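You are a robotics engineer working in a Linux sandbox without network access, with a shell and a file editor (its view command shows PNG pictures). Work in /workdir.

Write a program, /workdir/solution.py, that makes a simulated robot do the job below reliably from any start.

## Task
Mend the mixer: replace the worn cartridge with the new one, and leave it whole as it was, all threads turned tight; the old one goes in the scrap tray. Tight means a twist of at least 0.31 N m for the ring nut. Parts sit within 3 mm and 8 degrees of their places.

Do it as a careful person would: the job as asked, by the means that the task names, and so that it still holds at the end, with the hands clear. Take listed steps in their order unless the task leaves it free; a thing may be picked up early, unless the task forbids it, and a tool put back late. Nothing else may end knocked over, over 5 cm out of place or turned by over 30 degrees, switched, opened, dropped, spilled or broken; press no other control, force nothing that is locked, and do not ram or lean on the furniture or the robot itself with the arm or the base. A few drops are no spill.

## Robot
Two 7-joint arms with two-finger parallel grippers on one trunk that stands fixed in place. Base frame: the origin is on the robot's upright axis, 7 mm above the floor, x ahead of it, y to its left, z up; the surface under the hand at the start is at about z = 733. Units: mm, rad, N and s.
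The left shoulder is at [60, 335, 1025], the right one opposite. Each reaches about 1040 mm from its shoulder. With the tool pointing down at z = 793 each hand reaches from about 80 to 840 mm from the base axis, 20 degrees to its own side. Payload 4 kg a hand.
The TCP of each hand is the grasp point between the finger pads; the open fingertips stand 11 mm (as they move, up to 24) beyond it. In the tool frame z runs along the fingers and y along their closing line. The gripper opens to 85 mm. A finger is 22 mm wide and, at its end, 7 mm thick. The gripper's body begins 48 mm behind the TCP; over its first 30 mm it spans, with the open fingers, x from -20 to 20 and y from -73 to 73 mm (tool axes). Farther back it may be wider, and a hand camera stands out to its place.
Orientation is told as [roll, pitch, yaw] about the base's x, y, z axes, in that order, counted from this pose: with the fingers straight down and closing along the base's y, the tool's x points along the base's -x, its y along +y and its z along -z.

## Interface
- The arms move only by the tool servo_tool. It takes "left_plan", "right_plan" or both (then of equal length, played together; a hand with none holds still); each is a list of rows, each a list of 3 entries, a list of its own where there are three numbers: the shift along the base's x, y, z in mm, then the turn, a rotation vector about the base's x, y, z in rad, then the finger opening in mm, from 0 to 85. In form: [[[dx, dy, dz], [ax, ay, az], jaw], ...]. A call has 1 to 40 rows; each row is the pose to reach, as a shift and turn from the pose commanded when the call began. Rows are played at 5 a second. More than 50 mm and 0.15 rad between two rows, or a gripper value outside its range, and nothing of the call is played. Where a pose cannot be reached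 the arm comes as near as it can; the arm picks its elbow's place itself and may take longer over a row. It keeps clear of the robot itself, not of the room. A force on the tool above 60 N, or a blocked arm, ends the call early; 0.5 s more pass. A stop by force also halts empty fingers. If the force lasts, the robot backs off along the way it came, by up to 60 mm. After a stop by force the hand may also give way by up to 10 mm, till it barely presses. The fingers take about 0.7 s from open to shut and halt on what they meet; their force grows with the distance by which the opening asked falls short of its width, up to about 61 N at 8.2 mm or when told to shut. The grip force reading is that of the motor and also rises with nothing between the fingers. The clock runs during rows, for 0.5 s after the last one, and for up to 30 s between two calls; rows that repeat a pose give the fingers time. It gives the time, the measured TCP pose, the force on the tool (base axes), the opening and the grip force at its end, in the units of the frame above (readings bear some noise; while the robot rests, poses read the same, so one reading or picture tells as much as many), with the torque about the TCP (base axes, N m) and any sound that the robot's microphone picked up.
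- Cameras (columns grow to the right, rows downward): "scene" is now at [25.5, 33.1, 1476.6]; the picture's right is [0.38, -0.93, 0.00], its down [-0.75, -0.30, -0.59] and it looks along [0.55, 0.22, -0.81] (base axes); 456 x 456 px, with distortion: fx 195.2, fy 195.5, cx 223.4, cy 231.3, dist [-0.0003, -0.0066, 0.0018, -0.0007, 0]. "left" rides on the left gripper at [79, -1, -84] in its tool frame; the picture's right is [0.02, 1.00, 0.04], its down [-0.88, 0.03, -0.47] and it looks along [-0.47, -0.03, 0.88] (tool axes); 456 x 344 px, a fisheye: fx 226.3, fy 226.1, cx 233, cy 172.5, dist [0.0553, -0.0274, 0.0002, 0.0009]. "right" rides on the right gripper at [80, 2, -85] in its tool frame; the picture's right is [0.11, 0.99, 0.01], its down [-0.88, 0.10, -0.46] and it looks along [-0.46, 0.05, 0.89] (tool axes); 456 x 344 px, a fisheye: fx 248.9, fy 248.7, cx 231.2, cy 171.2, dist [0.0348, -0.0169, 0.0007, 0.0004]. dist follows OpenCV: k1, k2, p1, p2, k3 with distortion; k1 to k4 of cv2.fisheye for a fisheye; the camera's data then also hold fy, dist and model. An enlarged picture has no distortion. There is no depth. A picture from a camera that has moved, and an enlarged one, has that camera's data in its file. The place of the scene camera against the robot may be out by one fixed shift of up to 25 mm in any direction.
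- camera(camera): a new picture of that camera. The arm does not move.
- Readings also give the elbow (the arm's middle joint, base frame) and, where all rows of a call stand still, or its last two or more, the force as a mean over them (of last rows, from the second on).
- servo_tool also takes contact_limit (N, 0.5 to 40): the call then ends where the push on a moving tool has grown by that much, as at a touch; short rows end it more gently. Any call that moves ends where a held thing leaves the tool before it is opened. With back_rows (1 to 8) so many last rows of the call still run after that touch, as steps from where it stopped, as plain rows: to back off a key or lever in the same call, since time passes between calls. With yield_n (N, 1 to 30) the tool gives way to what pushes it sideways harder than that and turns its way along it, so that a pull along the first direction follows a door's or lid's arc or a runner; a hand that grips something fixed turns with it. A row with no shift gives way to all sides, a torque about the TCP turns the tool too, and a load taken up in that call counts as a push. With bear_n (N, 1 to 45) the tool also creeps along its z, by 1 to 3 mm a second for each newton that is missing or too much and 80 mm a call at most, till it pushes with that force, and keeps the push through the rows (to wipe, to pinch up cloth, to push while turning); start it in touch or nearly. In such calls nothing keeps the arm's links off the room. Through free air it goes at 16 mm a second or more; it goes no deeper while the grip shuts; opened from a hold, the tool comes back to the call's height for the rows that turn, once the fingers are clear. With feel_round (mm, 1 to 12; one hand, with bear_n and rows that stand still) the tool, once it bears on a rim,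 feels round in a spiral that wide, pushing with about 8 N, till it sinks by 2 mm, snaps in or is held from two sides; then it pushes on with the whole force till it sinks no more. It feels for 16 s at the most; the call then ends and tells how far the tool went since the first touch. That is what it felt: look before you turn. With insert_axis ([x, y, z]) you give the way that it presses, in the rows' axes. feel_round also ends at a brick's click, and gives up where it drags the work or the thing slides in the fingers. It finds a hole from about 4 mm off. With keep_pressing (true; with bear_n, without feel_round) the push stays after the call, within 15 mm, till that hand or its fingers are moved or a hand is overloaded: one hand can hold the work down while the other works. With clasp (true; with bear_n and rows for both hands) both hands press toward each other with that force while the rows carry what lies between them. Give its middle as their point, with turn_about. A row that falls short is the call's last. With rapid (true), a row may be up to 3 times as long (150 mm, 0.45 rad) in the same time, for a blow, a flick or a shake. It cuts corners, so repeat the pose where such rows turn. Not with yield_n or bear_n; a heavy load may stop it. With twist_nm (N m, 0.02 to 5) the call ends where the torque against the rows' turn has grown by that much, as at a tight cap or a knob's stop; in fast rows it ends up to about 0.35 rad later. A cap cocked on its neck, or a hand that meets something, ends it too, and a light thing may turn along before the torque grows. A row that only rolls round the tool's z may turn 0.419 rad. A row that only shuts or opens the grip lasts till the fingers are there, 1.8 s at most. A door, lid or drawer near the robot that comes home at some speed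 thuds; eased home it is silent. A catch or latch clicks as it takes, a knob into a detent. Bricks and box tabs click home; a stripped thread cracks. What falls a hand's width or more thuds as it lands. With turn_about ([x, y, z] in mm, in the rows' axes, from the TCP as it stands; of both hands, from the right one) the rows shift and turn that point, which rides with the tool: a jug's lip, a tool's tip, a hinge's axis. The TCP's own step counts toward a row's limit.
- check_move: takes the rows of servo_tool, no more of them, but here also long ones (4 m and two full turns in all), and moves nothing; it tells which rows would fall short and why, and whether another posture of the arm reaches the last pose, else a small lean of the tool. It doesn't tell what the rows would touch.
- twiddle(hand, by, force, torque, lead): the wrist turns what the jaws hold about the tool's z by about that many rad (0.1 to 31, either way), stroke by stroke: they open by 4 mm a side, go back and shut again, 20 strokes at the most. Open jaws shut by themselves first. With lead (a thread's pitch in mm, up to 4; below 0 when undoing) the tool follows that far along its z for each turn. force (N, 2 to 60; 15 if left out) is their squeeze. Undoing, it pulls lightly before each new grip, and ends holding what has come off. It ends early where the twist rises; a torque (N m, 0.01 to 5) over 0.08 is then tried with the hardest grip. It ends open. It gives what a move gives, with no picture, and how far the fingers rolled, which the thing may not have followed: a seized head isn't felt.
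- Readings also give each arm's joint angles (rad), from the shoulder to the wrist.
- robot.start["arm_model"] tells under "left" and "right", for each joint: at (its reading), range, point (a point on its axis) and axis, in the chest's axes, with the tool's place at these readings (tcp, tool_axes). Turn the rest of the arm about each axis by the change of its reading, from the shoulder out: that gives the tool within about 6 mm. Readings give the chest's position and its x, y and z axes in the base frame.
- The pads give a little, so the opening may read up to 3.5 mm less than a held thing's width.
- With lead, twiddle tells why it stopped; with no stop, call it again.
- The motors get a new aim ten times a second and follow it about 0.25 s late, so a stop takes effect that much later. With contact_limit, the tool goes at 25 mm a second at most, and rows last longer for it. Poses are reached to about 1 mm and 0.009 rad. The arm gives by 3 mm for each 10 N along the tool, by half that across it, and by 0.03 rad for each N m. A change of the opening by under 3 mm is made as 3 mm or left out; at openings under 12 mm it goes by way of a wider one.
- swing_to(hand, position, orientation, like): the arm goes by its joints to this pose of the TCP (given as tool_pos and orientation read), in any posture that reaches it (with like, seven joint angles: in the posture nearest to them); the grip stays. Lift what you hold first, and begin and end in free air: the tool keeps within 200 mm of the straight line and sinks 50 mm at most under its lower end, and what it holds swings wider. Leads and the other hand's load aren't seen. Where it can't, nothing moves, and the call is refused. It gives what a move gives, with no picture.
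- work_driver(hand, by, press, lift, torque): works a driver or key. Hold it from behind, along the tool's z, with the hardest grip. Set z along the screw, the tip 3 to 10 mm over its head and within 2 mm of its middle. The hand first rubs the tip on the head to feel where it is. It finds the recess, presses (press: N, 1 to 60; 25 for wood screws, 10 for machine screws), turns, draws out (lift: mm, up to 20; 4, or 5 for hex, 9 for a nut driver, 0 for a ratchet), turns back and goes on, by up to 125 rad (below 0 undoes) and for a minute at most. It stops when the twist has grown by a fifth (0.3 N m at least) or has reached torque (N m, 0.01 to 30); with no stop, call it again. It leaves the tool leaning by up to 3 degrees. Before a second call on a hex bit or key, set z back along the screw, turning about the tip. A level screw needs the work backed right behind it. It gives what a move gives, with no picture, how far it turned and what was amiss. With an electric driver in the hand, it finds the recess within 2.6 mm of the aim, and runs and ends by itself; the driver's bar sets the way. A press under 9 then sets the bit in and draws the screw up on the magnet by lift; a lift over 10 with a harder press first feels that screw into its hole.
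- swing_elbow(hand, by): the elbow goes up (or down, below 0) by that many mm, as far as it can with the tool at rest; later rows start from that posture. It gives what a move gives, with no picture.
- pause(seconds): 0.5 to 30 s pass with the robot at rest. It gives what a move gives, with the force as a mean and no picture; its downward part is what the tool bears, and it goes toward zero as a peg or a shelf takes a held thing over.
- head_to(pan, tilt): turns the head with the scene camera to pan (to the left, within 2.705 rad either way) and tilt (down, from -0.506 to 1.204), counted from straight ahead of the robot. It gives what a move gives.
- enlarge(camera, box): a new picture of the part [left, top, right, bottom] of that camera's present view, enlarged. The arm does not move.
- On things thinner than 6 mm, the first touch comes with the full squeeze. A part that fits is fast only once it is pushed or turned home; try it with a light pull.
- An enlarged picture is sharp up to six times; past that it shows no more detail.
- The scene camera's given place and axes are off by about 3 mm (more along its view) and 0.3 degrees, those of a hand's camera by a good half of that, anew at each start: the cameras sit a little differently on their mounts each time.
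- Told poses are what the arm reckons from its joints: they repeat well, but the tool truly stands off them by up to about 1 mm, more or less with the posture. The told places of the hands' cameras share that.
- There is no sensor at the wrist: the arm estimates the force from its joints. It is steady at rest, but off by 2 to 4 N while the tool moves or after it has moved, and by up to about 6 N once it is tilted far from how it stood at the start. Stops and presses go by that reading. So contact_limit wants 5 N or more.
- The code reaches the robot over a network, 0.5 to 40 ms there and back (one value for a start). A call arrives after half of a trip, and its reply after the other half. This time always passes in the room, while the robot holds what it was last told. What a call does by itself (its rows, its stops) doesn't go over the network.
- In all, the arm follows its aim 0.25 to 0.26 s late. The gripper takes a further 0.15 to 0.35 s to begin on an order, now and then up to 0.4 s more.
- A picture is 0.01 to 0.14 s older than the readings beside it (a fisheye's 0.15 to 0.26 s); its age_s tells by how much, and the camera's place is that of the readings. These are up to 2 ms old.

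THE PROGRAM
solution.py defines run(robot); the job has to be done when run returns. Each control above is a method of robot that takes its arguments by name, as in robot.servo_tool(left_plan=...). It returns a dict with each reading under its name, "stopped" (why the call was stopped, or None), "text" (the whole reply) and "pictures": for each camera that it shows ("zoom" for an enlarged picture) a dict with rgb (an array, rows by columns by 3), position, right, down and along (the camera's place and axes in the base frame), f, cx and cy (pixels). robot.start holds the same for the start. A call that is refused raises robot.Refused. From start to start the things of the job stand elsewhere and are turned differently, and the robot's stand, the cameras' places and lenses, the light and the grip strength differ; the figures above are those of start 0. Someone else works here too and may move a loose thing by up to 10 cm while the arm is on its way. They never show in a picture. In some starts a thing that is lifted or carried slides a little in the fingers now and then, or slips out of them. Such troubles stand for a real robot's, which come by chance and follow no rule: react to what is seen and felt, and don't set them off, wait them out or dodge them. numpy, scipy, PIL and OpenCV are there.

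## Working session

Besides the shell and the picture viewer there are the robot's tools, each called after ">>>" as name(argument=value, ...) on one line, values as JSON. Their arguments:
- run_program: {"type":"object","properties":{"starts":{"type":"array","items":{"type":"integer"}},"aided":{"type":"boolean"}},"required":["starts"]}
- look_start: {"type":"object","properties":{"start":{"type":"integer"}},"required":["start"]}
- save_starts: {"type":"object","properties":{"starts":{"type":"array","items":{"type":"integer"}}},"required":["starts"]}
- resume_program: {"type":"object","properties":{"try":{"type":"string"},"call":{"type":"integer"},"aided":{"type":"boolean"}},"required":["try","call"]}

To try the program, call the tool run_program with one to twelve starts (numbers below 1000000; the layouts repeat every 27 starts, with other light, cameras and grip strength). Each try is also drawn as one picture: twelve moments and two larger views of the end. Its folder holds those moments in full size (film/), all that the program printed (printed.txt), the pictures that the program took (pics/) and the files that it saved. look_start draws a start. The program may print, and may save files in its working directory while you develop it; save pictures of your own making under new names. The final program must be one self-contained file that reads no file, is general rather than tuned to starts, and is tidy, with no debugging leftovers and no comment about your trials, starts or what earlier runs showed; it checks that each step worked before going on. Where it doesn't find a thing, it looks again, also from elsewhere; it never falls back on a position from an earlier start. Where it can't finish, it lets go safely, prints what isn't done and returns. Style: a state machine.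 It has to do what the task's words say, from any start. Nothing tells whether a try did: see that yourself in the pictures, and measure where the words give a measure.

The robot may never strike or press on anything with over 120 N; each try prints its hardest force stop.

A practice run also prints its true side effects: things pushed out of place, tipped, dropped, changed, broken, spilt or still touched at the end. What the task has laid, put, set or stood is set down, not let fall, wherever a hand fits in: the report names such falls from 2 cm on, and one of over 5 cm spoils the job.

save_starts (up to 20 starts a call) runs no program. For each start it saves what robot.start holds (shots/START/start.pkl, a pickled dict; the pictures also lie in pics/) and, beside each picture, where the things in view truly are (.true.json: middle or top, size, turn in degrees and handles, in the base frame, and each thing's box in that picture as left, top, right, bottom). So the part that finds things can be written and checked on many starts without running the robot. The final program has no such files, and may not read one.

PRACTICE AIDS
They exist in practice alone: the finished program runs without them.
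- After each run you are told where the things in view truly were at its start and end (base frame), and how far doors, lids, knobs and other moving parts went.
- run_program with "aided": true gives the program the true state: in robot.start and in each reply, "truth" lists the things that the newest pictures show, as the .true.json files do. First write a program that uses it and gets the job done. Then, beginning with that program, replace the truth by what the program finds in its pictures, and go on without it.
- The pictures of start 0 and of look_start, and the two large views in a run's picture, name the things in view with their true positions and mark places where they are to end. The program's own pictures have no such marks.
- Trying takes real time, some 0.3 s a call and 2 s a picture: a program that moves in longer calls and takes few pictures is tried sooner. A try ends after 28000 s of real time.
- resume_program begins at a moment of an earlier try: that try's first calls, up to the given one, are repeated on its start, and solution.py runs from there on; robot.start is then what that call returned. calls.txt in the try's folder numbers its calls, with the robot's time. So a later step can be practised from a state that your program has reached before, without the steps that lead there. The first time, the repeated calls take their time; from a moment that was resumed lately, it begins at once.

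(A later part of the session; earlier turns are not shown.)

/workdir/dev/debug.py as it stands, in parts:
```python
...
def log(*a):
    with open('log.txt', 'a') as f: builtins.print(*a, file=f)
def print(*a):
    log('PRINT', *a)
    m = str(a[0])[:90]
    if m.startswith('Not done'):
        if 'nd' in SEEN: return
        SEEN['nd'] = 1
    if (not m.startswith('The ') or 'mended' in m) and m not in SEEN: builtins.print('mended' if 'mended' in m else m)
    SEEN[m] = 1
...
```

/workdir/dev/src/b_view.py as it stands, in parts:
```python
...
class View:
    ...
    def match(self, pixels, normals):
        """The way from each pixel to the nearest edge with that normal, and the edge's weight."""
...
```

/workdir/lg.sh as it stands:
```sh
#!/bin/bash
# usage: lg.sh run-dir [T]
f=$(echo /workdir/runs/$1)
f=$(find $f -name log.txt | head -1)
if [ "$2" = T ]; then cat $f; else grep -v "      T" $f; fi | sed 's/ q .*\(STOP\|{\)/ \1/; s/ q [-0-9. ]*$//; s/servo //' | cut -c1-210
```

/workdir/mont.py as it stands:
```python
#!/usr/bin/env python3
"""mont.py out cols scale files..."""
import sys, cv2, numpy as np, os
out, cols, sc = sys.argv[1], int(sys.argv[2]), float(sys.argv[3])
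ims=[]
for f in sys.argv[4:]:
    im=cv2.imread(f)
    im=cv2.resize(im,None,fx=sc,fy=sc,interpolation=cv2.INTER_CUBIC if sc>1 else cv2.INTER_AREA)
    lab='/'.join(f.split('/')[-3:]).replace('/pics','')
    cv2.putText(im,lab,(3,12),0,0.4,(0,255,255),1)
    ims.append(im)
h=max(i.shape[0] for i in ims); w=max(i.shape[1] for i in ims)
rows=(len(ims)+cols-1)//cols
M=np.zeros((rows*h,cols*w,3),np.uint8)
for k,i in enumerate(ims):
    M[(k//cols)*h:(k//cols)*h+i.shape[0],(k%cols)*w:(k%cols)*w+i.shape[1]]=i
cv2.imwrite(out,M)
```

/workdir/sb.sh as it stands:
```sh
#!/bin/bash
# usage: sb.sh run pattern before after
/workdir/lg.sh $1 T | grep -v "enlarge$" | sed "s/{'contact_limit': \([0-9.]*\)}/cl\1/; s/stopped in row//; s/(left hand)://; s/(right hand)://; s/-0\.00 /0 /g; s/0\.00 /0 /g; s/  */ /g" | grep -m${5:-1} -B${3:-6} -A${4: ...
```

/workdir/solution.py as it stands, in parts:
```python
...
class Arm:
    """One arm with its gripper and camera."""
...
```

```bash
cd /workdir && ls runs/020_start5 | head -80; cat dev/off.py
```

```text
calls.txt
film
film.png
fit_002.jpg
fit_004.jpg
fit_008.jpg
fit_011.jpg
fit_017.jpg
fit_021.jpg
fit_023.jpg
fit_028.jpg
fit_032.jpg
fit_037.jpg
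fit_041.jpg
fit_046.jpg
fit_051.jpg
fit_056.jpg
fit_061.jpg
fit_066.jpg
fit_071.jpg
fit_076.jpg
fit_081.jpg
fit_118.jpg
fit_128.jpg
fit_132.jpg
fit_136.jpg
fit_141.jpg
fit_150.jpg
fit_155.jpg
fit_164.jpg
fit_167.jpg
fit_170.jpg
fit_173.jpg
fit_178.jpg
fit_186.jpg
fit_190.jpg
fit_193.jpg
fit_196.jpg
fit_203.jpg
fit_207.jpg
fit_210.jpg
fit_213.jpg
fit_220.jpg
fit_224.jpg
fit_227.jpg
fit_230.jpg
fit_237.jpg
fit_241.jpg
fit_244.jpg
fit_247.jpg
fit_254.jpg
fit_258.jpg
fit_262.jpg
fit_266.jpg
fit_269.jpg
fit_272.jpg
fit_279.jpg
fit_283.jpg
fit_286.jpg
fit_289.jpg
fit_296.jpg
fit_300.jpg
fit_304.jpg
fit_307.jpg
fit_310.jpg
fit_313.jpg
fit_318.jpg
fit_322.jpg
fit_326.jpg
log.txt
pics
printed.txt
solution.py
"""offline helpers"""
import glob, json, pickle, sys, time
def load_src(*names):
    g={}
    for f in sorted(glob.glob('/workdir/dev/src/*.py')):
        if not names or f.split('/')[-1][0] in names[0]:
            exec(compile(open(f).read(),f,'exec'),g)
    return g
import numpy as np, cv2
np.set_printoptions(precision=2,suppress=True,linewidth=160)
def pic(f):
    f=glob.glob(f)[0]
    z={k:(np.array(v) if isinstance(v,list) else v) for k,v in json.load(open(f[:-4]+'.json')).items()}; z['rgb']=cv2.imread(f)[...,::-1]; return z
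def draw(G, view, bodies, others=(), edges=False, k=1, text=''):
    im=(255*(view.rgb[...,::-1]/255)**0.65).astype(np.uint8).copy()
    if edges:
        place,w,near=view.edges
        for p in place[np.unique(near)]: im[int(round(min(p[1],im.shape[0]-1))),int(round(min(p[0],im.shape[1]-1)))]=(255,255,0)
    im=cv2.resize(im,None,fx=k,fy=k,interpolation=cv2.INTER_CUBIC)
    if bodies:
      for v,P,n,sc in G['Outline']([view],bodies,np.eye(4),others).samples:
        uv=v.project(P); way,w=v.match(uv,n)
        for p,d in zip(uv,np.linalg.norm(way,axis=1)):
            cv2.circle(im,tuple(np.rint(((p+.5)*k-.5)*8).astype(int)),9,(0,255,0) if d<max(1.5,0.35*sc) else (0,0,255),-1,cv2.LINE_AA,3)
    if text: cv2.putText(im,text,(3,14),0,0.45,(0,0,0),3); cv2.putText(im,text,(3,14),0,0.45,(0,255,255),1)
    return im
def sheet(ims,cols,f='/workdir/tmp/a.png',k=1):
    h=max(i.shape[0] for i in ims); w=max(i.shape[1] for i in ims)
    M=np.zeros((-(-len(ims)//cols)*h,cols*w,3),np.uint8)
    for j,i in enumerate(ims): M[(j//cols)*h:(j//cols)*h+i.shape[0],(j%cols)*w:(j%cols)*w+i.shape[1]]=i
    cv2.imwrite(f,cv2.resize(M,None,fx=k,fy=k,interpolation=cv2.INTER_AREA) if k!=1 else M)
def refine(G, cases, make, p, sig, rounds=(1.2,0.9,0.7,0.5,0.4,0.4), show=True):
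    """cases: dicts(views, key, pose, size, spread, others); make(p,key)->build. Joint fit of shape numbers p and the poses."""
    from scipy.spatial import cKDTree
    names=[k for k in p if sig.get(k,1)>0]; p0=dict(p); S=np.array([sig.get(k,1) for k in names])
    for c in cases: c.setdefault('gone',np.zeros(7))
    for tol in rounds:
        N=len(names)+7*len(cases); H=np.eye(N); b=np.zeros(N); b[:len(names)]=np.array([p0[k]-p[k] for k in names])/S
        for i,c in enumerate(cases):
            sp=np.append(c['spread'],np.zeros(7-len(c['spread']))); o=len(names)+7*i
            b[o:o+7]=-c['gone']/np.maximum(sp,1e-9)
            B=make(p,c['key'])(c['pose'],c['size'])
            Bs=[make({**p,k:p[k]+0.01},c['key'])(c['pose'],c['size']) for k in names]
            for v,P,n,sc in G['Outline'](c['views'],B,c['pose'],c.get('others',())).samples:
                W=G['apply'](c['pose'],P); uv=v.project(W); way,w=v.match(uv,n); t=max(tol*sc,2)
                w=w*np.maximum(1-(np.linalg.norm(way,axis=1)/t)**2,0)**2/t**2*4
                J=np.zeros((N,len(P)))
                for j,Bk in enumerate(Bs):
                    Q=np.concatenate([x.edges(v.eye)[0] for x in Bk]); d,ix=cKDTree(Q).query(W)
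                    J[j]=((v.project(Q[ix])-uv)*n).sum(1)/0.01*S[j]*(d<0.05)
                for j in range(7):
                    st=np.zeros(7); st[j]=1e-4
                    J[o+j]=((v.project(G['apply'](c['pose']@G['step_pose'](st),P*(1+st[6])))-uv)*n).sum(1)*1e4*sp[j]
                H+=(J*w)@J.T; b+=(J*w)@(way*n).sum(1)
        x=np.linalg.solve(H,b)
        for j,k in enumerate(names): p[k]+=x[j]*S[j]
        for i,c in enumerate(cases):
            st=x[len(names)+7*i:][:7]*np.append(c['spread'],np.zeros(7-len(c['spread'])))
            c['pose']=c['pose']@G['step_pose'](st); c['size']*=1+st[6]; c['gone']=c['gone']+st
    sd=np.sqrt(np.diag(np.linalg.inv(H)))[:len(names)]*S
    if show: print({k:(round(float(p[k]),2),round(float(s),2)) for k,s in zip(names,sd)})
    return p
```

```bash
cd /workdir && ls runs/020_start5/pics | sed -n 1,200p | tr '\n' ' ' | cut -c1-1500; echo; ./lg.sh 020_start5 | sed -n '/== find ring nut call 122/,+16p' | cut -c1-150; ./lg.sh 020_start2 | sed -n '/== find worn cartridge call 149/,+30p' | cut -c1-150;  ./lg.sh 020_start1 | sed -n '/== find new cartridge call 382/,+16p' | cut -c1-150
```

```text
000_left.json 000_left.png 000_right.json 000_right.png 000_scene.json 000_scene.png 001_zoom.json 001_zoom.png 002_zoom.json 002_zoom.png 003_zoom.json 003_zoom.png 004_zoom.json 004_zoom.png 007_right.json 007_right.png 008_left.json 008_left.png 009_right.json 009_right.png 011_left.json 011_left.png 012_zoom.json 012_zoom.png 020_zoom.json 020_zoom.png 025_zoom.json 025_zoom.png 028_zoom.json 028_zoom.png 034_zoom.json 034_zoom.png 039_zoom.json 039_zoom.png 045_zoom.json 045_zoom.png 050_zoom.json 050_zoom.png 056_zoom.json 056_zoom.png 062_zoom.json 062_zoom.png 068_zoom.json 068_zoom.png 074_zoom.json 074_zoom.png 080_zoom.json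 080_zoom.png 086_zoom.json 086_zoom.png 092_zoom.json 092_zoom.png 098_zoom.json 098_zoom.png 144_zoom.json 144_zoom.png 154_left.json 154_left.png 155_zoom.json 155_zoom.png 158_left.json 158_left.png 159_zoom.json 159_zoom.png 164_zoom.json 164_zoom.png 169_zoom.json 169_zoom.png 175_left.json 175_left.png 179_zoom.json 179_zoom.png 185_zoom.json 185_zoom.png 189_left.json 189_left.png 195_zoom.json 195_zoom.png 198_zoom.json 198_zoom.png 201_zoom.json 201_zoom.png 205_zoom.json 205_zoom.png 210_zoom.json 210_zoom.png 219_zoom.json 219_zoom.png 223_zoom.json 223_zoom.png 226_zoom.json 226_zoom.png 230_zoom.json 230_zoom.png 236_left.json 236_left.png 237_zoom.json 237_zoom.png 242_zoom.json 242_zoom.png 245_zoom.json 245_zoom.png 248_zoom.json 248_zoom.png 254_left.json 254_left.png 255_zoom.json 255_zoom.png 260_zoom.json 260_zoom.png 263_zoo

== find ring nut call 122 t 203.3 cpu 19 size 0.9887 level 733.8
 #124 l t205.0 6x[0.0 0.0 96.3|0.00 0.00 0.00|85]  -> 598.7 320.2 1074.1 | 0.002 0.003 -2.000 F 0.9 1.1 -2.3 Tz -0.07 gap 85.2
 #125 l t208.7 16x[-0.0 -0.3 -0.2|0.00 0.00 -1.40|85]  -> 599.1 320.1 1073.2 | 0.000 0.003 2.883 F 0.1 0.5 0.3 Tz -0.05 gap 85.2
 #126 l t212.4 16x[-0.3 -0.4 0.3|0.00 0.00 -1.40|85]  -> 598.7 319.6 1073.7 | 0.002 -0.005 1.480 F 0.1 0.8 -1.6 Tz -0.11 gap 85.2
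 #127 camera
 #128 enlarge
    fit see_part sup 0.39 d [-1.39 -0.49 -1.9 ] deg [0. 0. 0.] at [581.75 336.9  731.88] yaw -0.0 cpu 0.3
 #130 l t214.8 7x[-98.7 -39.6 0.0|-0.00 -0.00 -0.09|85]  -> 499.9 280.2 1073.5 | -0.002 0.003 1.391 F 0.9 0.4 -1.3 Tz -0.08 gap 85.2
 #131 camera
 #132 enlarge
    fit see_part sup 0.49 d [-2.68  0.32 -0.73] deg [0. 0. 0.] at [582.9  337.59 733.05] yaw -0.0 cpu 0.3
== choose ring nut call 132 t 214.8 cpu 20 size 0.9887 level 733.8
PRINT The ring nut is on the table.
== choose worn cartridge call 132 t 214.8 cpu 20 size 0.9887 level 733.8
== take_off worn cartridge call 132 t 214.8 cpu 20 size 0.9887 level 733.8
 #134 l t219.0 15x[126.2 -225.1 0.0|-0.58 -0.24 1.11|39]  -> 626.2 54.8 1074.0 | -0.005 0.601 2.524 F -4.4 0.7 0.8 Tz 0.01 gap 39.2
 #135 l t221.1 8x[-0.0 0.1 -163.2|-0.00 0.00 0.00|39]  -> 625.5 54.4 909.8 | -0.005 0.601 2.524 F -1.6 -0.1 1.5 Tz 0.01 gap 39.2
== find worn cartridge call 149 t 244.0 cpu 19 size 1.0186 level 745.4
 #151 l t246.6 10x[20.4 213.0 0.0|0.44 0.09 -0.46|39]  -> 693.6 260.0 989.7 | 0.002 0.004 1.548 F -0.2 0.4 0.2 Tz 0.3 gap 38.9
 #152 l t248.1 5x[-0.0 -0.4 -62.0|0.00 -0.00 -0.00|39]  -> 693.6 259.0 928.1 | 0.002 0.004 1.548 F -0.4 0.7 -0.2 Tz 0.38 gap 38.9
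 #153 enlarge
    fit see_mixer sup 0.58 d [ 0.65 -0.48 -0.83] deg [-0.09  0.02 -0.14] at [692.9  258.58 746.38] yaw -91.5 cpu 0.2
    fit see_mounted sup 0.11 d [0.96 0.18 0.41] deg [-0.23  0.84  4.97] at [693.05 258.18 819.32] yaw -86.6 cpu 0.2
 #155 l t250.8 8x[-10.7 1.2 157.4|0.00 0.00 0.00|85]  -> 682.8 259.4 1085.5 | 0.002 -0.003 1.548 F 0.8 -0.3 -0.7 Tz 0.18 gap 85.3
 #156 l t251.9 3x[0.4 1.1 -0.1|-0.00 -0.00 -0.16|85]  -> 683.3 261.3 1085.6 | 0.000 -0.001 1.389 F -0.2 0.5 -0.8 Tz 0.14 gap 85.3
 #157 camera
 #158 enlarge
    fit see_part sup 0.12 d [16.76 13.1   0.08] deg [0. 0. 0.] at [743.9   66.56 745.44] yaw -0.0 cpu 0.3
    fit see_part sup 0.10 d [-0.09 -0.07  0.04] deg [0.   0.   0.17] at [743.82  66.49 745.48] yaw -67.6 cpu 0.2
 #160 l t255.4 4x[1.8 20.1 0.0|-0.00 0.00 0.03|85]  -> 685.5 281.6 1084.6 | 0.002 -0.002 1.421 F -2.1 0.0 -0.7 Tz 0.33 gap 85.3
 #161 camera
 #162 enlarge
    fit see_part sup 0.13 d [  5.88 -20.02  -0.07] deg [0. 0. 0.] at [605.89 456.15 745.3 ] yaw -0.0 cpu 0.3
    fit see_part sup 0.11 d [ 0.06  0.03 -0.04] deg [ 0.    0.   -0.19] at [605.95 456.18 745.26] yaw 85.8 cpu 0.2
 #163 enlarge
    fit see_part sup 0.14 d [12.25  3.55 -0.93] deg [0. 0. 0.] at [745.11  66.47 744.43] yaw -0.0 cpu 0.3
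    fit see_part sup 0.13 d [ 0.01 -0.04 -0.07] deg [ 0.    0.   -0.22] at [745.12  66.43 744.36] yaw -120.7 cpu 0.2
 #164 enlarge
    fit see_part sup 0.15 d [-22.65  -9.04  -0.87] deg [0. 0. 0.] at [1194.35  531.97  744.49] yaw -0.0 cpu 0.3
    fit see_part sup 0.14 d [ 0.06 -0.12 -0.17] deg [ 0.  0. -0.] at [1194.41  531.85  744.32] yaw -53.5 cpu 0.2
 #166 l t262.4 2x[-0.4 0.0 0.3|0.00 0.00 0.00|85]  -> 684.3 281.4 1086.2 | 0.000 -0.003 1.421 F -1.3 0.5 -0.2 Tz 0.29 gap 85.3
 #167 l t264.7 9x[-184.6 -1.4 -0.4|-0.00 -0.00 -0.03|85]  -> 499.9 279.9 1085.5 | -0.003 0.000 1.389 F -0.1 0.8 0.4 Tz 0.26 gap 85.3
 #168 camera
 #169 enlarge
    fit see_part sup 0.13 d [ -7.03 -14.62  -0.25] deg [0. 0. 0.] at [589.97 454.23 745.12] yaw -0.0 cpu 0.3
    fit see_part sup 0.10 d [ 0.08 -0.17 -0.02] deg [0.   0.   0.08] at [590.05 454.06 745.09] yaw 92.3 cpu 0.2
 #170 enlarge
    fit see_part sup 0.11 d [ 6.   15.08  0.09] deg [0. 0. 0.] at [731.4   65.75 745.45] yaw -0.0 cpu 0.3
== find new cartridge call 382 t 580.6 cpu 76 size 0.9848 level 747.5
 #384 l t582.5 7x[-38.9 12.9 104.9|0.00 0.00 0.00|85]  -> 651.1 135.0 1087.1 | 0.009 -0.005 1.625 F 1.8 -1.8 0.6 Tz 0.04 gap 85.3
 #385 l t585.1 10x[-131.3 -175.1 0.2|-0.01 -0.01 -0.80|85]  -> 519.5 -40.1 1088.0 | -0.002 0.000 0.826 F 0.6 1.2 1.8 Tz 0.05 gap 85.3
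 #386 camera
 #387 enlarge
    fit see_part sup 0.16 d [-7.14 -2.16  0.15] deg [0. 0. 0.] at [597.5  117.14 747.69] yaw -0.0 cpu 0.3
    fit see_part sup 0.12 d [-0.12  0.04 -0.05] deg [ 0.   0.  -0.1] at [597.38 117.18 747.65] yaw 27.4 cpu 0.2
 #389 l t588.7 5x[-19.6 40.0 0.0|0.00 0.00 0.03|85]  -> 500.5 0.7 1087.8 | 0.004 -0.005 0.850 F 0.3 -0.2 -0.3 Tz 0.13 gap 85.3
 #390 camera
 #391 enlarge
    fit see_part sup 0.09 d [-8.54 -1.62  0.68] deg [0. 0. 0.] at [596.63 118.11 748.22] yaw -0.0 cpu 0.3
    fit see_part sup 0.10 d [-0.07 -0.4  -0.3 ] deg [0.   0.   0.03] at [596.56 117.71 747.91] yaw 25.2 cpu 0.2
 #393 l t592.7 7x[115.8 42.9 0.0|-0.00 -0.00 0.17|85]  -> 616.5 42.7 1087.9 | 0.004 -0.002 1.023 F -0.7 -1.6 1.1 Tz -0.01 gap 85.3
 #394 camera
 #395 enlarge
    fit see_part sup 0.12 d [0.7  1.1  0.04] deg [0. 0. 0.] at [606.08 120.52 747.57] yaw -0.0 cpu 0.3
    fit see_part sup 0.09 d [-0.08 -0.04 -0.1 ] deg [0.   0.   0.04] at [606.01 120.48 747.48] yaw -166.3 cpu 0.2
```

```bash
cd /workdir && grep -n "^ *\(158\|169\|170\)\b" runs/020_start2/calls.txt | cut -c1-150; ls runs/020_start2/pics | grep png | sed -n 30,48p | tr '\n' ' '; echo; ls runs/020_start1/pics | grep png | sed -n 70,100p | tr '\n' ' '; cat > dev/picmap.py <<'E'
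import glob,re
def picmap(run):
    """call number -> picture file"""
    calls=[int(m.group(1)) for l in open(f'/workdir/runs/{run}/log.txt') for m in [re.match(r' #(\d+) (enlarge|camera)',l)] if m]
    files=sorted((f for f in glob.glob(f'/workdir/runs/{run}/pics/*.png') if not f.split('/')[-1].startswith('000')),key=lambda f:int(f.split('/')[-1].split('_')[0]))
    return dict(zip(calls,files))
E
python - <<'E'
import sys; sys.path.insert(0,'/workdir/dev')
from picmap import picmap
import os
a=picmap('020_start5'); b=picmap('020_start2'); c=picmap('020_start1')
fs=[a[128],a[132],a[220],a[224],b[158],b[170],c[387],c[395]]
print(fs)
os.system('python mont.py tmp/a.png 4 0.85 '+' '.join(fs))
E
```

```text
158:158 252.0 s enlarge
169:169 264.8 s enlarge
170:170 266.9 s enlarge
167_zoom.png 173_zoom.png 183_zoom.png 187_left.png 188_zoom.png 191_left.png 192_zoom.png 193_zoom.png 195_zoom.png 199_left.png 200_zoom.png 201_zoom.png 206_left.png 207_zoom.png 211_left.png 212_zoom.png 213_zoom.png 217_left.png 218_zoom.png 
365_zoom.png 369_zoom.png 374_zoom.png 382_zoom.png 388_zoom.png 394_zoom.png 399_zoom.png 403_zoom.png 408_zoom.png 414_zoom.png 417_zoom.png 420_zoom.png 423_zoom.png 433_left.png 434_zoom.png 437_left.png 438_zoom.png 441_left.png 442_zoom.png 447_right.png 448_zoom.png 451_right.png 452_zoom.png 458_left.png 459_zoom.png 462_left.png 463_zoom.png 468_right.png 471_right.png 476_left.png 479_left.png ['/workdir/runs/020_start5/pics/155_zoom.png', '/workdir/runs/020_start5/pics/159_zoom.png', '/workdir/runs/020_start5/pics/255_zoom.png', '/workdir/runs/020_start5/pics/260_zoom.png', '/workdir/runs/020_start2/pics/188_zoom.png', '/workdir/runs/020_start2/pics/201_zoom.png', '/workdir/runs/020_start1/pics/434_zoom.png', '/workdir/runs/020_start1/pics/442_zoom.png']
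```

View /workdir/tmp/a.png

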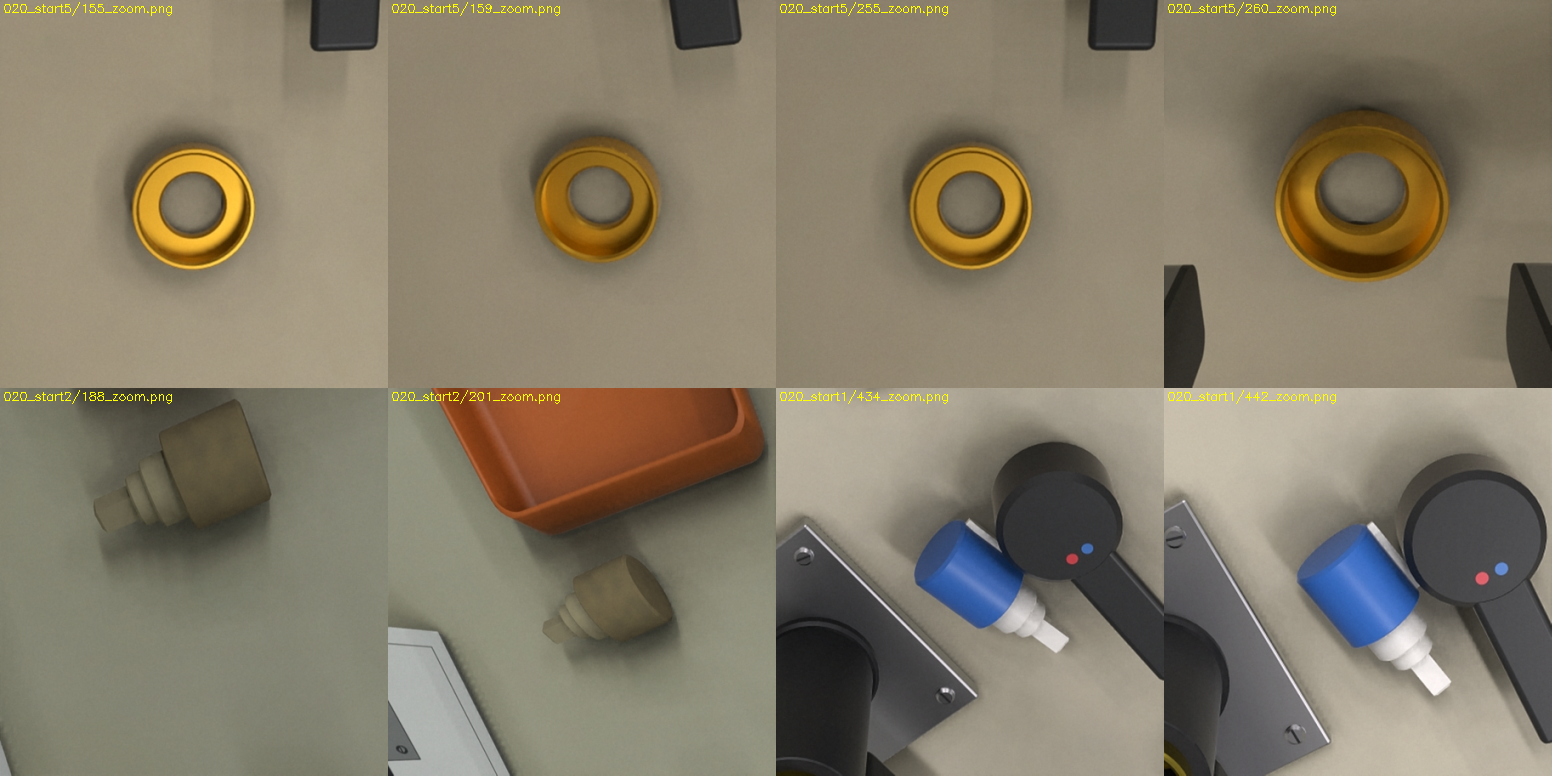

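```bash
cd /workdir && ./sb.sh 020_start1 "== fit new cartridge" 0 34 1 | grep -v "fit see_mixer"; echo; ./sb.sh 020_start1 "== lift worn" 0 6 1
```

```text
== fit new cartridge call 221 t 352.6 cpu 41 size 0.9848 level 747.5
 T new cartridge [732.0, 19.0, 829.0] -37.0 1 [794.0, 865.0]
 #223 l t354.8 6x[0.0 0.0 83.3|0 0 0.00|0] -> 728.3 21.6 938.6 | -0.003 0.150 2.761 F -0.9 -0.4 0.5 Tz -0.16 gap 22.3
 T new cartridge [732.0, 20.0, 912.0] -36.0 1 [877.0, 948.0]
 #224 l t357.5 11x[-36.6 105.6 -0.2|0 -0.01 -0.88|0] -> 691.5 127.2 938.7 | -0.005 0.155 1.892 F 0.9 -2.5 -0.9 Tz -0.03 gap 22.3
 T new cartridge [692.0, 123.0, 912.0] -86.0 0 [877.0, 948.0]
 #225 l t358.6 3x[0.0 -0.2 -12.2|0 0 -0.00|0] -> 691.7 126.8 925.6 | -0.005 0.154 1.883 F 0.3 0.4 1.1 Tz 0.12 gap 22.3
 T new cartridge [693.0, 123.0, 899.0] -87.0 0 [864.0, 935.0]
 fit see_held sup 0.65 d [ 0.27 -0.1 0.11] deg [0.16 0.18 0.24] at [692.65 124.22 863.89] yaw -86.6 cpu 0.2
 fit see_held sup 0.65 d [ 0.21 -0.1 0.26] deg [0.15 0.12 0.21] at [692.66 124.2 864.04] yaw -86.6 cpu 0.2
 #227 l t360.4 3x[-0.1 -0.1 -6.4|0 0 -0.00|0] -> 691.1 126.8 920.4 | -0.007 0.155 1.883 F -0.5 -2.7 1.0 Tz 0.14 gap 22.3
 T new cartridge [692.0, 123.0, 894.0] -87.0 0 [858.0, 929.0]
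 #228 l t362.4 12x[0.2 -0.0 -47.6|0 0 -0.00|0] cl6.0 -> 691.4 126.7 900.2 | -0.007 0.155 1.883 F 0.3 -0.9 3.5 Tz 0.21 gap 22.3 STOP 7 the force on the tool ch
 T new cartridge [692.0, 123.0, 874.0] -87.0 0 [838.0, 909.0]
 #229 l t363.8 9x[0.1 0.1 -34.2|0 0 -0.00|0] cl15 -> 691.4 126.7 900.1 | -0.005 0.155 1.883 F 0.8 -1.2 5.1 Tz 0.07 gap 22.3 STOP 5 the force on the tool chang
 #230 l t365.8 11x[0.1 0.1 -43.2|0 0 -0.00|0] cl28 -> 691.6 126.5 896.8 | -0.005 0.155 1.883 F 0.5 -0.1 -3.6 Tz 0.12 gap 22.3 STOP 8 the force on the tool cha
 T new cartridge [693.0, 123.0, 870.0] -87.0 0 [835.0, 906.0]
 #231 l t368.5 13x[-0.1 0.3 -48.3|0 0 -0.00|0] cl40 -> 691.5 125.9 895.6 | -0.014 0.154 1.875 F -0.2 0.8 2.2 Tz 0.01 gap 22.3 STOP 11 the force on the tool ch
 T new cartridge [693.0, 122.0, 869.0] -87.0 0 [834.0, 904.0]
== let_go new cartridge call 231 t 368.5 cpu 41 size 0.9848 level 747.5
 #232 l t369.8 2x[0.0 0.0 0.0|0 0 0.00|39] -> 690.6 126.1 894.7 | -0.014 0.154 1.875 F 1.4 0.2 -0.4 Tz 0.08 gap 38.9
 #233 l t371.4 5x[0.0 0.0 46.0|0 0 0.00|39] -> 690.9 126.3 941.0 | -0.014 0.154 1.875 F 0.4 -0.3 -0.6 Tz -0.03 gap 38.9
 fit see_mounted sup 0.69 d [ 0.29 0.33 14.82] deg [-0.12 0.22 0.19] at [692.45 123.69 833.06] yaw -86.6 cpu 0.2
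PRINT Setback in LET_GO: the new cartridge is not seen in its seat
== recover new cartridge call 234 t 371.4 cpu 42 size 0.9848 level 747.5
 #235 l t372.9 2x[0.0 0.0 0.0|0 0 0.00|39] -> 690.9 126.3 940.8 | -0.014 0.154 1.875 F 0.2 -0.2 -0.6 Tz -0.04 gap 38.9
 #236 l t374.4 5x[0.0 0.0 46.0|0 0 0.00|39] -> 690.5 126.6 987.3 | -0.014 0.154 1.875 F 1.9 -0.9 -2.9 Tz -0.08 gap 38.9
== find new cartridge call 236 t 374.4 cpu 42 size 0.9848 level 747.5
 #238 l t375.9 5x[0.7 -2.1 0.0|0.15 0.04 -0.25|39] -> 691.2 123.5 986.4 | 0.002 -0.003 1.634 F -1.0 -1.9 2.8 Tz 0.12 gap 38.9
 #239 l t377.4 5x[1.0 0.3 -61.5|0 0 -0.01|39] -> 692.3 124.5 925.4 | 0.002 -0.002 1.625 F -0.4 -0.9 0.2 Tz 0.12 gap 38.9
 fit see_mounted sup 0.71 d [ 0.88 0.25 16.94] deg [ 0.12 0.29 -0.56] at [692.93 123.57 833.75] yaw -87.3 cpu 0.2
== choose new cartridge call 240 t 377.4 cpu 43 size 0.9848 level 747.5

== lift worn cartridge call 141 t 228.6 cpu 19 size 0.9848 level 747.5
 #142 l t230.7 8x[0.0 0.0 46.0|0 0 0.00|0] -> 680.7 130.1 925.1 | 0.007 0.754 2.688 F -1.6 -1.5 -1.3 Tz 0.15 gap 22.3
 T worn cartridge [692.0, 123.0, 899.0] -86.0 1 [863.0, 935.0]
 fit see_held sup 0.53 d [ 0.58 -0.62 -0.99] deg [ 0.11 0.01 -0.85] at [692.64 124.47 864.55] yaw -87.1 cpu 0.2
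 fit see_held sup 0.38 d [ 0.23 0.09 -1.93] deg [-0.07 -0.97 0.44] at [692.07 124.1 863.61] yaw -85.8 cpu 0.2
== choose worn cartridge call 143 t 230.7 cpu 19 size 0.9848 level 747.5
== scrap worn cartridge call 143 t 230.7 cpu 19 size 0.9848 level 747.5
```

```bash
cd /workdir && for s in 0 3 4 5 6 8 10 11 12 13; do echo "-- $s"; ./lg.sh 020_start$s T | awk '/== fit new cartridge/,/== let_go/' | grep -A1 "contact_limit" | sed "s/{'contact_limit': \([0-9.]*\)}/cl\1/; s/.*\(cl[0-9.]*\) -> [-0-9.]* [-0-9.]* \([0-9.]*\) | [-0-9.]* \([-0-9.]*\).*F \(.*\) Tz.*/\1 z\2 lean\3 F \4/; s/ *T new cartridge \[.*, \([0-9.]*\)\] \([-0-9.]*\) \([0-9]*\).*/(T \1 \2 \3)/" | grep -v "^--\|==\|^ #" | tr '\n' ';'; echo; done
```

```text
-- 0
cl6.0 z887.7 lean-0.002 F 0.6 1.8 1.1;(T 862.0 -84.0 0);cl15 z866.9 lean-0.007 F 1.6 -0.8 0.5;(T 841.0 -84.0 0);
-- 3
cl6.0 z893.1 lean0.003 F 1.5 -1.1 -2.0;(T 868.0 -95.0 0);cl15 z873.4 lean0.003 F 0.7 0.5 0.9;(T 848.0 -95.0 0);
-- 4
cl6.0 z893.2 lean-0.003 F 0.8 -1.8 -0.2;(T 868.0 -91.0 0);cl15 z887.6 lean-0.007 F 0.0 -0.7 -1.6;(T 862.0 -91.0 0);cl28 z873.4 lean-0.005 F 0.1 -1.1 0.7;(T 848.0 -91.0 0);
-- 5
cl6.0 z885.9 lean0.000 F 0.2 -0.1 0.9;cl15 z884.4 lean-0.002 F 1.5 0.5 -2.5;cl28 z880.7 lean-0.002 F -0.8 1.1 1.6;cl40 z865.4 lean-0.004 F -0.6 0.9 1.5;
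-- 6
cl6.0 z889.5 lean-0.007 F 0.8 0.0 3.0;(T 864.0 -84.0 0);cl15 z884.3 lean-0.009 F 0.5 -0.4 3.0;(T 859.0 -84.0 0);cl28 z868.0 lean-0.005 F -1.6 0.0 1.8;(T 843.0 -84.0 0);
-- 8
cl6.0 z889.3 lean-0.005 F 2.3 0.9 2.4;(T 863.0 -96.0 0);cl15 z883.1 lean-0.005 F 1.2 -0.6 2.2;(T 856.0 -96.0 0);cl28 z869.0 lean-0.003 F -3.5 0.2 25.0;(T 842.0 -97.0 0);
-- 10
cl6.0 z877.9 lean-0.007 F -0.6 1.3 1.8;(T 852.0 -94.0 0);cl15 z877.9 lean-0.005 F -2.0 2.1 16.3;(T 852.0 -93.0 0);
-- 11
cl6.0 z894.0 lean-0.005 F 0.4 1.2 1.1;(T 869.0 -95.0 0);cl15 z888.6 lean-0.005 F 0.7 1.1 -5.8;(T 863.0 -95.0 0);cl28 z872.8 lean-0.010 F -3.6 3.0 23.9;(T 848.0 -95.0 0);
-- 12
cl6.0 z876.1 lean0.002 F -2.2 -2.3 -2.5;(T 851.0 -87.0 0);cl15 z862.7 lean0.002 F -2.4 -1.4 12.4;(T 838.0 -88.0 0);
-- 13
cl6.0 z878.1 lean-0.002 F 1.6 -0.5 -0.4;(T 855.0 -96.0 0);cl15 z858.0 lean0.002 F 0.8 -1.0 1.9;(T 835.0 -96.0 0);
```

```bash
cd /workdir && ./lg.sh 020_start1 | awk '/== choose new cartridge call 240/,/call 382/' | grep "contact_limit\|PRINT\|STOP" | sed "s/{'contact_limit': \([0-9.]*\)}/cl\1/; s/ *#\([0-9]*\).*\(cl[0-9.]*\) -> [-0-9.]* [-0-9.]* \([0-9.]*\) | [-0-9.]* \([-0-9.]*\).*F \(.*\) Tz.*/\1 \2 z\3/" | cut -c1-70 | tr '\n' ';'; grep "#231" runs/020_start1/log.txt | cut -c150-400; grep "^231 " runs/020_start1/calls.txt | cut -c1-400
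cat dev/src/[a-e]*.py > solution.py; cat >> solution.py <<'E'
def run(robot):
    robot.start['pictures']=robot.camera(camera='left')['pictures']
    arm=Arm(robot,'left'); arm.jaw=0
    z0=arm.pose[2,3]
    for k in range(9):
        r=robot.servo_tool(left_plan=[[[0,0,-2],[0,0,0],0]]*3)
        print(k, round(r['left_tool_pos'][2]-z0,1), r['left_wrist_force'], r['stopped'], r.get('sound'))
        if r['stopped']: break
E
```

```text
247 cl10 z892.6;256 cl6.0 z807.5;266 cl10 z835.7;269 cl10 z808.4;280 cl6.0 z899.4;281 cl15 z899.3;282 cl28 z898.4;283 cl40 z894.3;PRINT Setback in LET_GO: the new cartridge is not seen in its seat;299 cl10 z894.9;308 cl6.0 z808.0;318 cl10 z836.0;321 cl10 z807.9;332 cl6.0 z899.5;333 cl15 z899.4;334 cl28 z893.9;335 cl40 z893.6;PRINT Setback in LET_GO: the new cartridge is not seen in its seat;351 cl10 z892.3;360 cl6.0 z808.0;370 cl10 z835.0;373 cl10 z807.3;PRINT Setback in FIT: stopped in row 10 (left hand): the held thing le;p 22.3 q 0.2 0.9 -0.0 0.9 -0.1 1.2 1.0 STOP stopped in row 11 (left hand): the force on the tool changed 
231 368.5 s servo_tool
```

>>> resume_program(try="020_start1", call=231)

```text
start 1: the program ran to its end; ended at 379 s after 10 calls; force stops 0; side effects: mixer cartridge is still touched; picture: runs/021_start1/film.png
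truly, at the start (base frame, mm): new cartridge middle [731.0, 19.0, 783.0], turned -36.0 degrees; mixer lever middle [691.0, 154.0, 879.0], turned -87.0 degrees; dome cover middle [692.0, 124.0, 852.0], turned -87.0 degrees; scrap tray top [699.0, -256.0, 752.0], turned -137.0 degrees
truly, at the end (base frame, mm): new cartridge middle [693.0, 122.0, 869.0], turned -87.0 degrees; stop ring middle [580.0, 19.0, 752.0], turned -87.0 degrees; mixer lever middle [559.0, 150.0, 763.0], turned -87.0 degrees; ring nut middle [500.0, 40.0, 754.0], turned -8.0 degrees; dome cover middle [560.0, 280.0, 758.0], turned -87.0 degrees; worn cartridge middle [699.0, -256.0, 787.0], turned -145.0 degrees; scrap tray top [699.0, -256.0, 752.0], turned -137.0 degrees; tap leaflet middle [941.0, 237.0, 889.0], turned -102.0 degrees; scrap tray middle [699.0, -256.0, 762.0], turned -137.0 degrees
0 0.0 [1.2, 0.4, 4.4] None None
1 0.0 [-1.3, 0.6, 6.4] None None
2 0.0 [-1.7, 1.0, 8.2] None None
3 0.0 [-2.0, 1.3, 12.1] None None
4 -0.1 [-3.4, 1.9, 15.3] None None
5 -0.1 [-4.9, 2.0, 16.3] None None
6 -0.1 [-5.0, 2.2, 17.0] None None
7 -0.2 [-5.7, 2.9, 21.0] None None
8 -0.2 [-7.2, 3.4, 23.9] None None
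```

```bash
cd /workdir && cat dev/src/[a-e]*.py > solution.py; cat >> solution.py <<'E'
def run(robot):
    z0=robot.start['left_tool_pos'][2]
    for k in range(14):
        r=robot.servo_tool(left_plan=[[[0,0,-(16 if k==0 else 2.5)*s],[0,0,0],0] for s in (0.5,1,1,1)])
        print(k, round(r['left_tool_pos'][2]-z0,1), r['left_wrist_force'], r['stopped'], r.get('sound'))
        if r['stopped'] or r['left_wrist_force'][2]>54: break
E
```

```text
(no output)
```

>>> resume_program(try="020_start1", call=231)

```text
start 1: the program ran to its end; ended at 387 s after 14 calls; force stops 0; side effects: mixer cartridge is still touched; mixer cartridge does not stay where it was left; picture: runs/022_start1/film.png
truly, at the start (base frame, mm): new cartridge middle [731.0, 19.0, 783.0], turned -36.0 degrees; mixer lever middle [691.0, 154.0, 879.0], turned -87.0 degrees; dome cover middle [692.0, 124.0, 852.0], turned -87.0 degrees; scrap tray top [699.0, -256.0, 752.0], turned -137.0 degrees
truly, at the end (base frame, mm): new cartridge middle [693.0, 122.0, 858.0], turned -87.0 degrees; stop ring middle [580.0, 19.0, 752.0], turned -87.0 degrees; mixer lever middle [559.0, 150.0, 763.0], turned -87.0 degrees; ring nut middle [500.0, 40.0, 754.0], turned -8.0 degrees; dome cover middle [560.0, 280.0, 758.0], turned -87.0 degrees; worn cartridge middle [699.0, -256.0, 787.0], turned -145.0 degrees; scrap tray top [699.0, -256.0, 752.0], turned -137.0 degrees; tap leaflet middle [941.0, 237.0, 889.0], turned -102.0 degrees; scrap tray middle [699.0, -256.0, 762.0], turned -137.0 degrees
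0 0.0 [-5.2, 2.6, 21.7] None None
1 0.0 [-6.6, 3.1, 24.4] None None
2 -0.1 [-8.2, 3.7, 28.1] None None
3 -0.1 [-9.5, 4.2, 30.2] None None
4 -0.1 [-11.1, 4.8, 34.2] None None
5 -0.2 [-12.2, 5.4, 36.5] None None
6 -0.5 [-13.1, 5.7, 38.8] None None
7 -0.6 [-14.6, 6.2, 42.8] None None
8 -0.9 [-15.7, 6.5, 45.2] None None
9 -4.0 [-12.6, 5.3, 44.9] None None
10 -4.4 [-14.3, 5.8, 48.3] None None
11 -10.0 [-15.6, 8.2, 44.9] None None
12 -10.3 [-16.9, 8.3, 47.5] None None
13 -11.4 [-16.6, 8.5, 49.3] None None
```

```bash
cd /workdir && cat dev/src/[a-e]*.py > solution.py; cat >> solution.py <<'E'
def run(robot):
    z0=robot.start['left_tool_pos'][2]; r=robot.start; tot=np.zeros(3)
    for sign in (-1,1):
      for k in range(14):
        F=np.array(r['left_wrist_force'])
        d=np.array([0.15*F[0],0.15*F[1],sign*5]); tot+=d
        r=robot.servo_tool(left_plan=[[(d*s).tolist(),[0,0,0],0] for s in (0.5,1,1)])
        print(k, tot.round(1), round(r['left_tool_pos'][2]-z0,1), r['left_wrist_force'], r['stopped'] or '', r.get('sound') or '')
        if r['stopped'] or r['left_wrist_force'][2]>50 or (sign<0 and r['left_tool_pos'][2]-z0<-15) or r['left_tool_pos'][2]-z0>8: break
E
```

```text
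(no output)
```

>>> resume_program(try="020_start1", call=231)

```text
start 1: the program ran to its end; ended at 394 s after 23 calls; force stops 0; side effects: mixer cartridge is still touched; picture: runs/023_start1/film.png
truly, at the start (base frame, mm): new cartridge middle [731.0, 19.0, 783.0], turned -36.0 degrees; mixer lever middle [691.0, 154.0, 879.0], turned -87.0 degrees; dome cover middle [692.0, 124.0, 852.0], turned -87.0 degrees; scrap tray top [699.0, -256.0, 752.0], turned -137.0 degrees
truly, at the end (base frame, mm): new cartridge middle [694.0, 122.0, 884.0], turned -87.0 degrees; stop ring middle [580.0, 19.0, 752.0], turned -87.0 degrees; mixer lever middle [559.0, 150.0, 763.0], turned -87.0 degrees; ring nut middle [500.0, 40.0, 754.0], turned -8.0 degrees; dome cover middle [560.0, 280.0, 758.0], turned -87.0 degrees; worn cartridge middle [699.0, -256.0, 787.0], turned -145.0 degrees; scrap tray top [699.0, -256.0, 752.0], turned -137.0 degrees; tap leaflet middle [941.0, 237.0, 889.0], turned -102.0 degrees; scrap tray middle [699.0, -256.0, 762.0], turned -137.0 degrees
0 [-0.   0.1 -5. ] 0.0 [-0.9, 0.8, 8.5]  
1 [ -0.2   0.2 -10. ] 0.0 [-3.1, 1.8, 14.4]  
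2 [ -0.6   0.5 -15. ] -0.1 [-6.0, 2.9, 21.1]  
3 [ -1.5   0.9 -20. ] -0.1 [-6.2, 2.1, 26.2]  
4 [ -2.5   1.3 -25. ] -0.5 [-5.7, 2.5, 30.2]  
5 [ -3.3   1.6 -30. ] -0.7 [-6.2, 3.4, 35.9]  
6 [ -4.2   2.1 -35. ] -1.5 [-8.5, 3.8, 41.2]  
7 [ -5.5   2.7 -40. ] -9.1 [-4.5, 1.3, 38.3]  
8 [ -6.2   2.9 -45. ] -13.2 [-4.6, 2.4, 41.0]  
9 [ -6.9   3.3 -50. ] -15.8 [-2.6, 2.2, 42.9]  
0 [ -7.3   3.6 -45. ] -15.8 [0.1, -0.2, 35.9]  
1 [ -7.3   3.6 -40. ] -15.9 [4.8, -1.4, 28.4]  
2 [ -6.5   3.4 -35. ] -15.9 [6.2, -1.9, 24.1]  
3 [ -5.6   3.1 -30. ] -15.9 [5.9, -1.4, 19.1]  
4 [ -4.7   2.9 -25. ] -15.9 [6.3, -2.1, 10.9]  
5 [ -3.8   2.6 -20. ] -15.9 [6.1, -2.6, 5.9]  
6 [ -2.9   2.2 -15. ] -15.9 [6.2, -3.0, 1.0]  
7 [ -1.9   1.7 -10. ] -15.6 [6.7, -2.8, -5.2]  
8 [-0.9  1.3 -5. ] -15.5 [6.6, -3.1, -10.8]  
9 [0.1 0.8 0. ] -12.5 [6.1, -2.8, -13.3]  
10 [1.  0.4 5. ] -7.1 [4.1, -1.4, -12.5]  
11 [ 1.6  0.2 10. ] -2.0 [3.5, 0.2, -13.5]  
12 [ 2.1  0.2 15. ] 14.8 [-2.1, -0.6, 3.5]
```

```bash
cd /workdir && for s in 0 3 4 6 8 10 11 12 13; do echo -n "-- $s: "; grep -m1 "T dome" runs/020_start$s/log.txt | sed 's/.*\] //' | tr '\n' ' '; ./lg.sh 020_start$s T | awk '/== fit dome/,/PRINT/' | grep "contact_limit\|T dome\|see_mounted" | tail -n 7 | sed "s/{'contact_limit': \([0-9.]*\)}/cl\1/; s/.*\(cl[0-9.]*\) -> [-0-9.]* [-0-9.]* \([0-9.]*\) | [-0-9.]* \([-0-9.]*\).*F \(.*\) Tz[^{]*/\1 z\2 F \4/; s/ *T dome cover.*\[\(.*\)\]/(T \1)/; s/.*see_mounted\(.*\) deg.*/\1/" | tr '\n' ';' | sed 's/  */ /g'; echo; done; grep -h -o "'sound[^}]*" runs/020_start*/log.txt | sed 's/[0-9.]//g' | sort | uniq -c; grep "sound" runs/020_start11/log.txt | cut -c1-30,150-400
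```

```text
-- 0: -84.0 0 [829.0, 851.0] (T 880.0, 902.0);cl6.0 z855.4 F -0.7 -0.2 0.7;(T 830.0, 853.0);cl15 z855.4 F 0.1 0.0 1.7;cl28 z854.0 F 0.9 -0.5 1.6{'heard': 'snap'};(T 829.0, 851.0); sup 0.54 d [-0.16 -0.35 0.1 ];
-- 3: -96.0 0 [837.0, 857.0] cl15 z861.2 F -0.7 1.2 1.1;(T 838.0, 859.0);cl28 z861.2 F -2.1 1.5 3.2;(T 838.0, 859.0);cl40 z859.5 F -4.4 0.7 3.3{'heard': 'snap'};(T 837.0, 857.0); sup 0.44 d [ 0.62 -0.23 1.56];
-- 4: -91.0 0 [837.0, 857.0] (T 892.0, 913.0);(T 887.0, 908.0);cl6.0 z862.3 F 0.7 -1.4 1.6;(T 838.0, 858.0);cl15 z861.2 F 1.2 -0.5 1.4{'heard': 'snap'};(T 837.0, 857.0); sup 0.57 d [ 0.17 -0.15 1.11];
-- 6: -84.0 0 [831.0, 852.0] (T 886.0, 908.0);(T 880.0, 902.0);cl6.0 z855.4 F -1.3 0.3 2.3;(T 832.0, 854.0);cl15 z854.3 F -0.4 -0.1 0.9{'heard': 'snap'};(T 831.0, 852.0); sup 0.60 d [-0.13 -0.28 0.52];
-- 8: -97.0 0 [831.0, 851.0] (T 884.0, 905.0);(T 881.0, 902.0);cl6.0 z856.1 F 1.5 0.2 3.5;(T 832.0, 853.0);cl15 z856.1 F 2.2 2.1 2.3;(T 832.0, 852.0); sup 0.57 d [ 0.76 -0.09 2.35];
-- 10: -93.0 0 [840.0, 861.0] (T 895.0, 917.0);(T 890.0, 912.0);cl6.0 z865.1 F -0.1 -0.1 0.3;(T 841.0, 863.0);cl15 z863.8 F 0.1 1.4 -0.1{'heard': 'snap'};(T 840.0, 861.0); sup 0.49 d [-0. 0.25 0.22];
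-- 11: -94.0 0 [836.0, 857.0] (T 890.0, 912.0);(T 886.0, 908.0);cl6.0 z860.1 F 0.5 1.1 1.0;(T 837.0, 859.0);cl15 z859.9 F 0.3 2.1 0.9;(T 837.0, 858.0); sup 0.58 d [0.06 0.09 2.07];
-- 12: -88.0 0 [826.0, 847.0] (T 882.0, 903.0);(T 877.0, 898.0);cl6.0 z851.1 F 0.9 0.4 2.0;(T 827.0, 848.0);cl15 z851.1 F 0.3 0.6 0.8;(T 827.0, 848.0); sup 0.51 d [0.18 0.07 1.56];
-- 13: -96.0 0 [823.0, 844.0] cl6.0 z846.7 F -0.5 -1.4 0.5;(T 824.0, 845.0);cl15 z846.7 F 0.3 -1.1 -0.2;(T 824.0, 845.0);cl28 z845.2 F 0.6 -0.4 -0.4{'heard': 'snap'};(T 823.0, 844.0); sup 0.63 d [ 0.01 -0.13 0.87];
```

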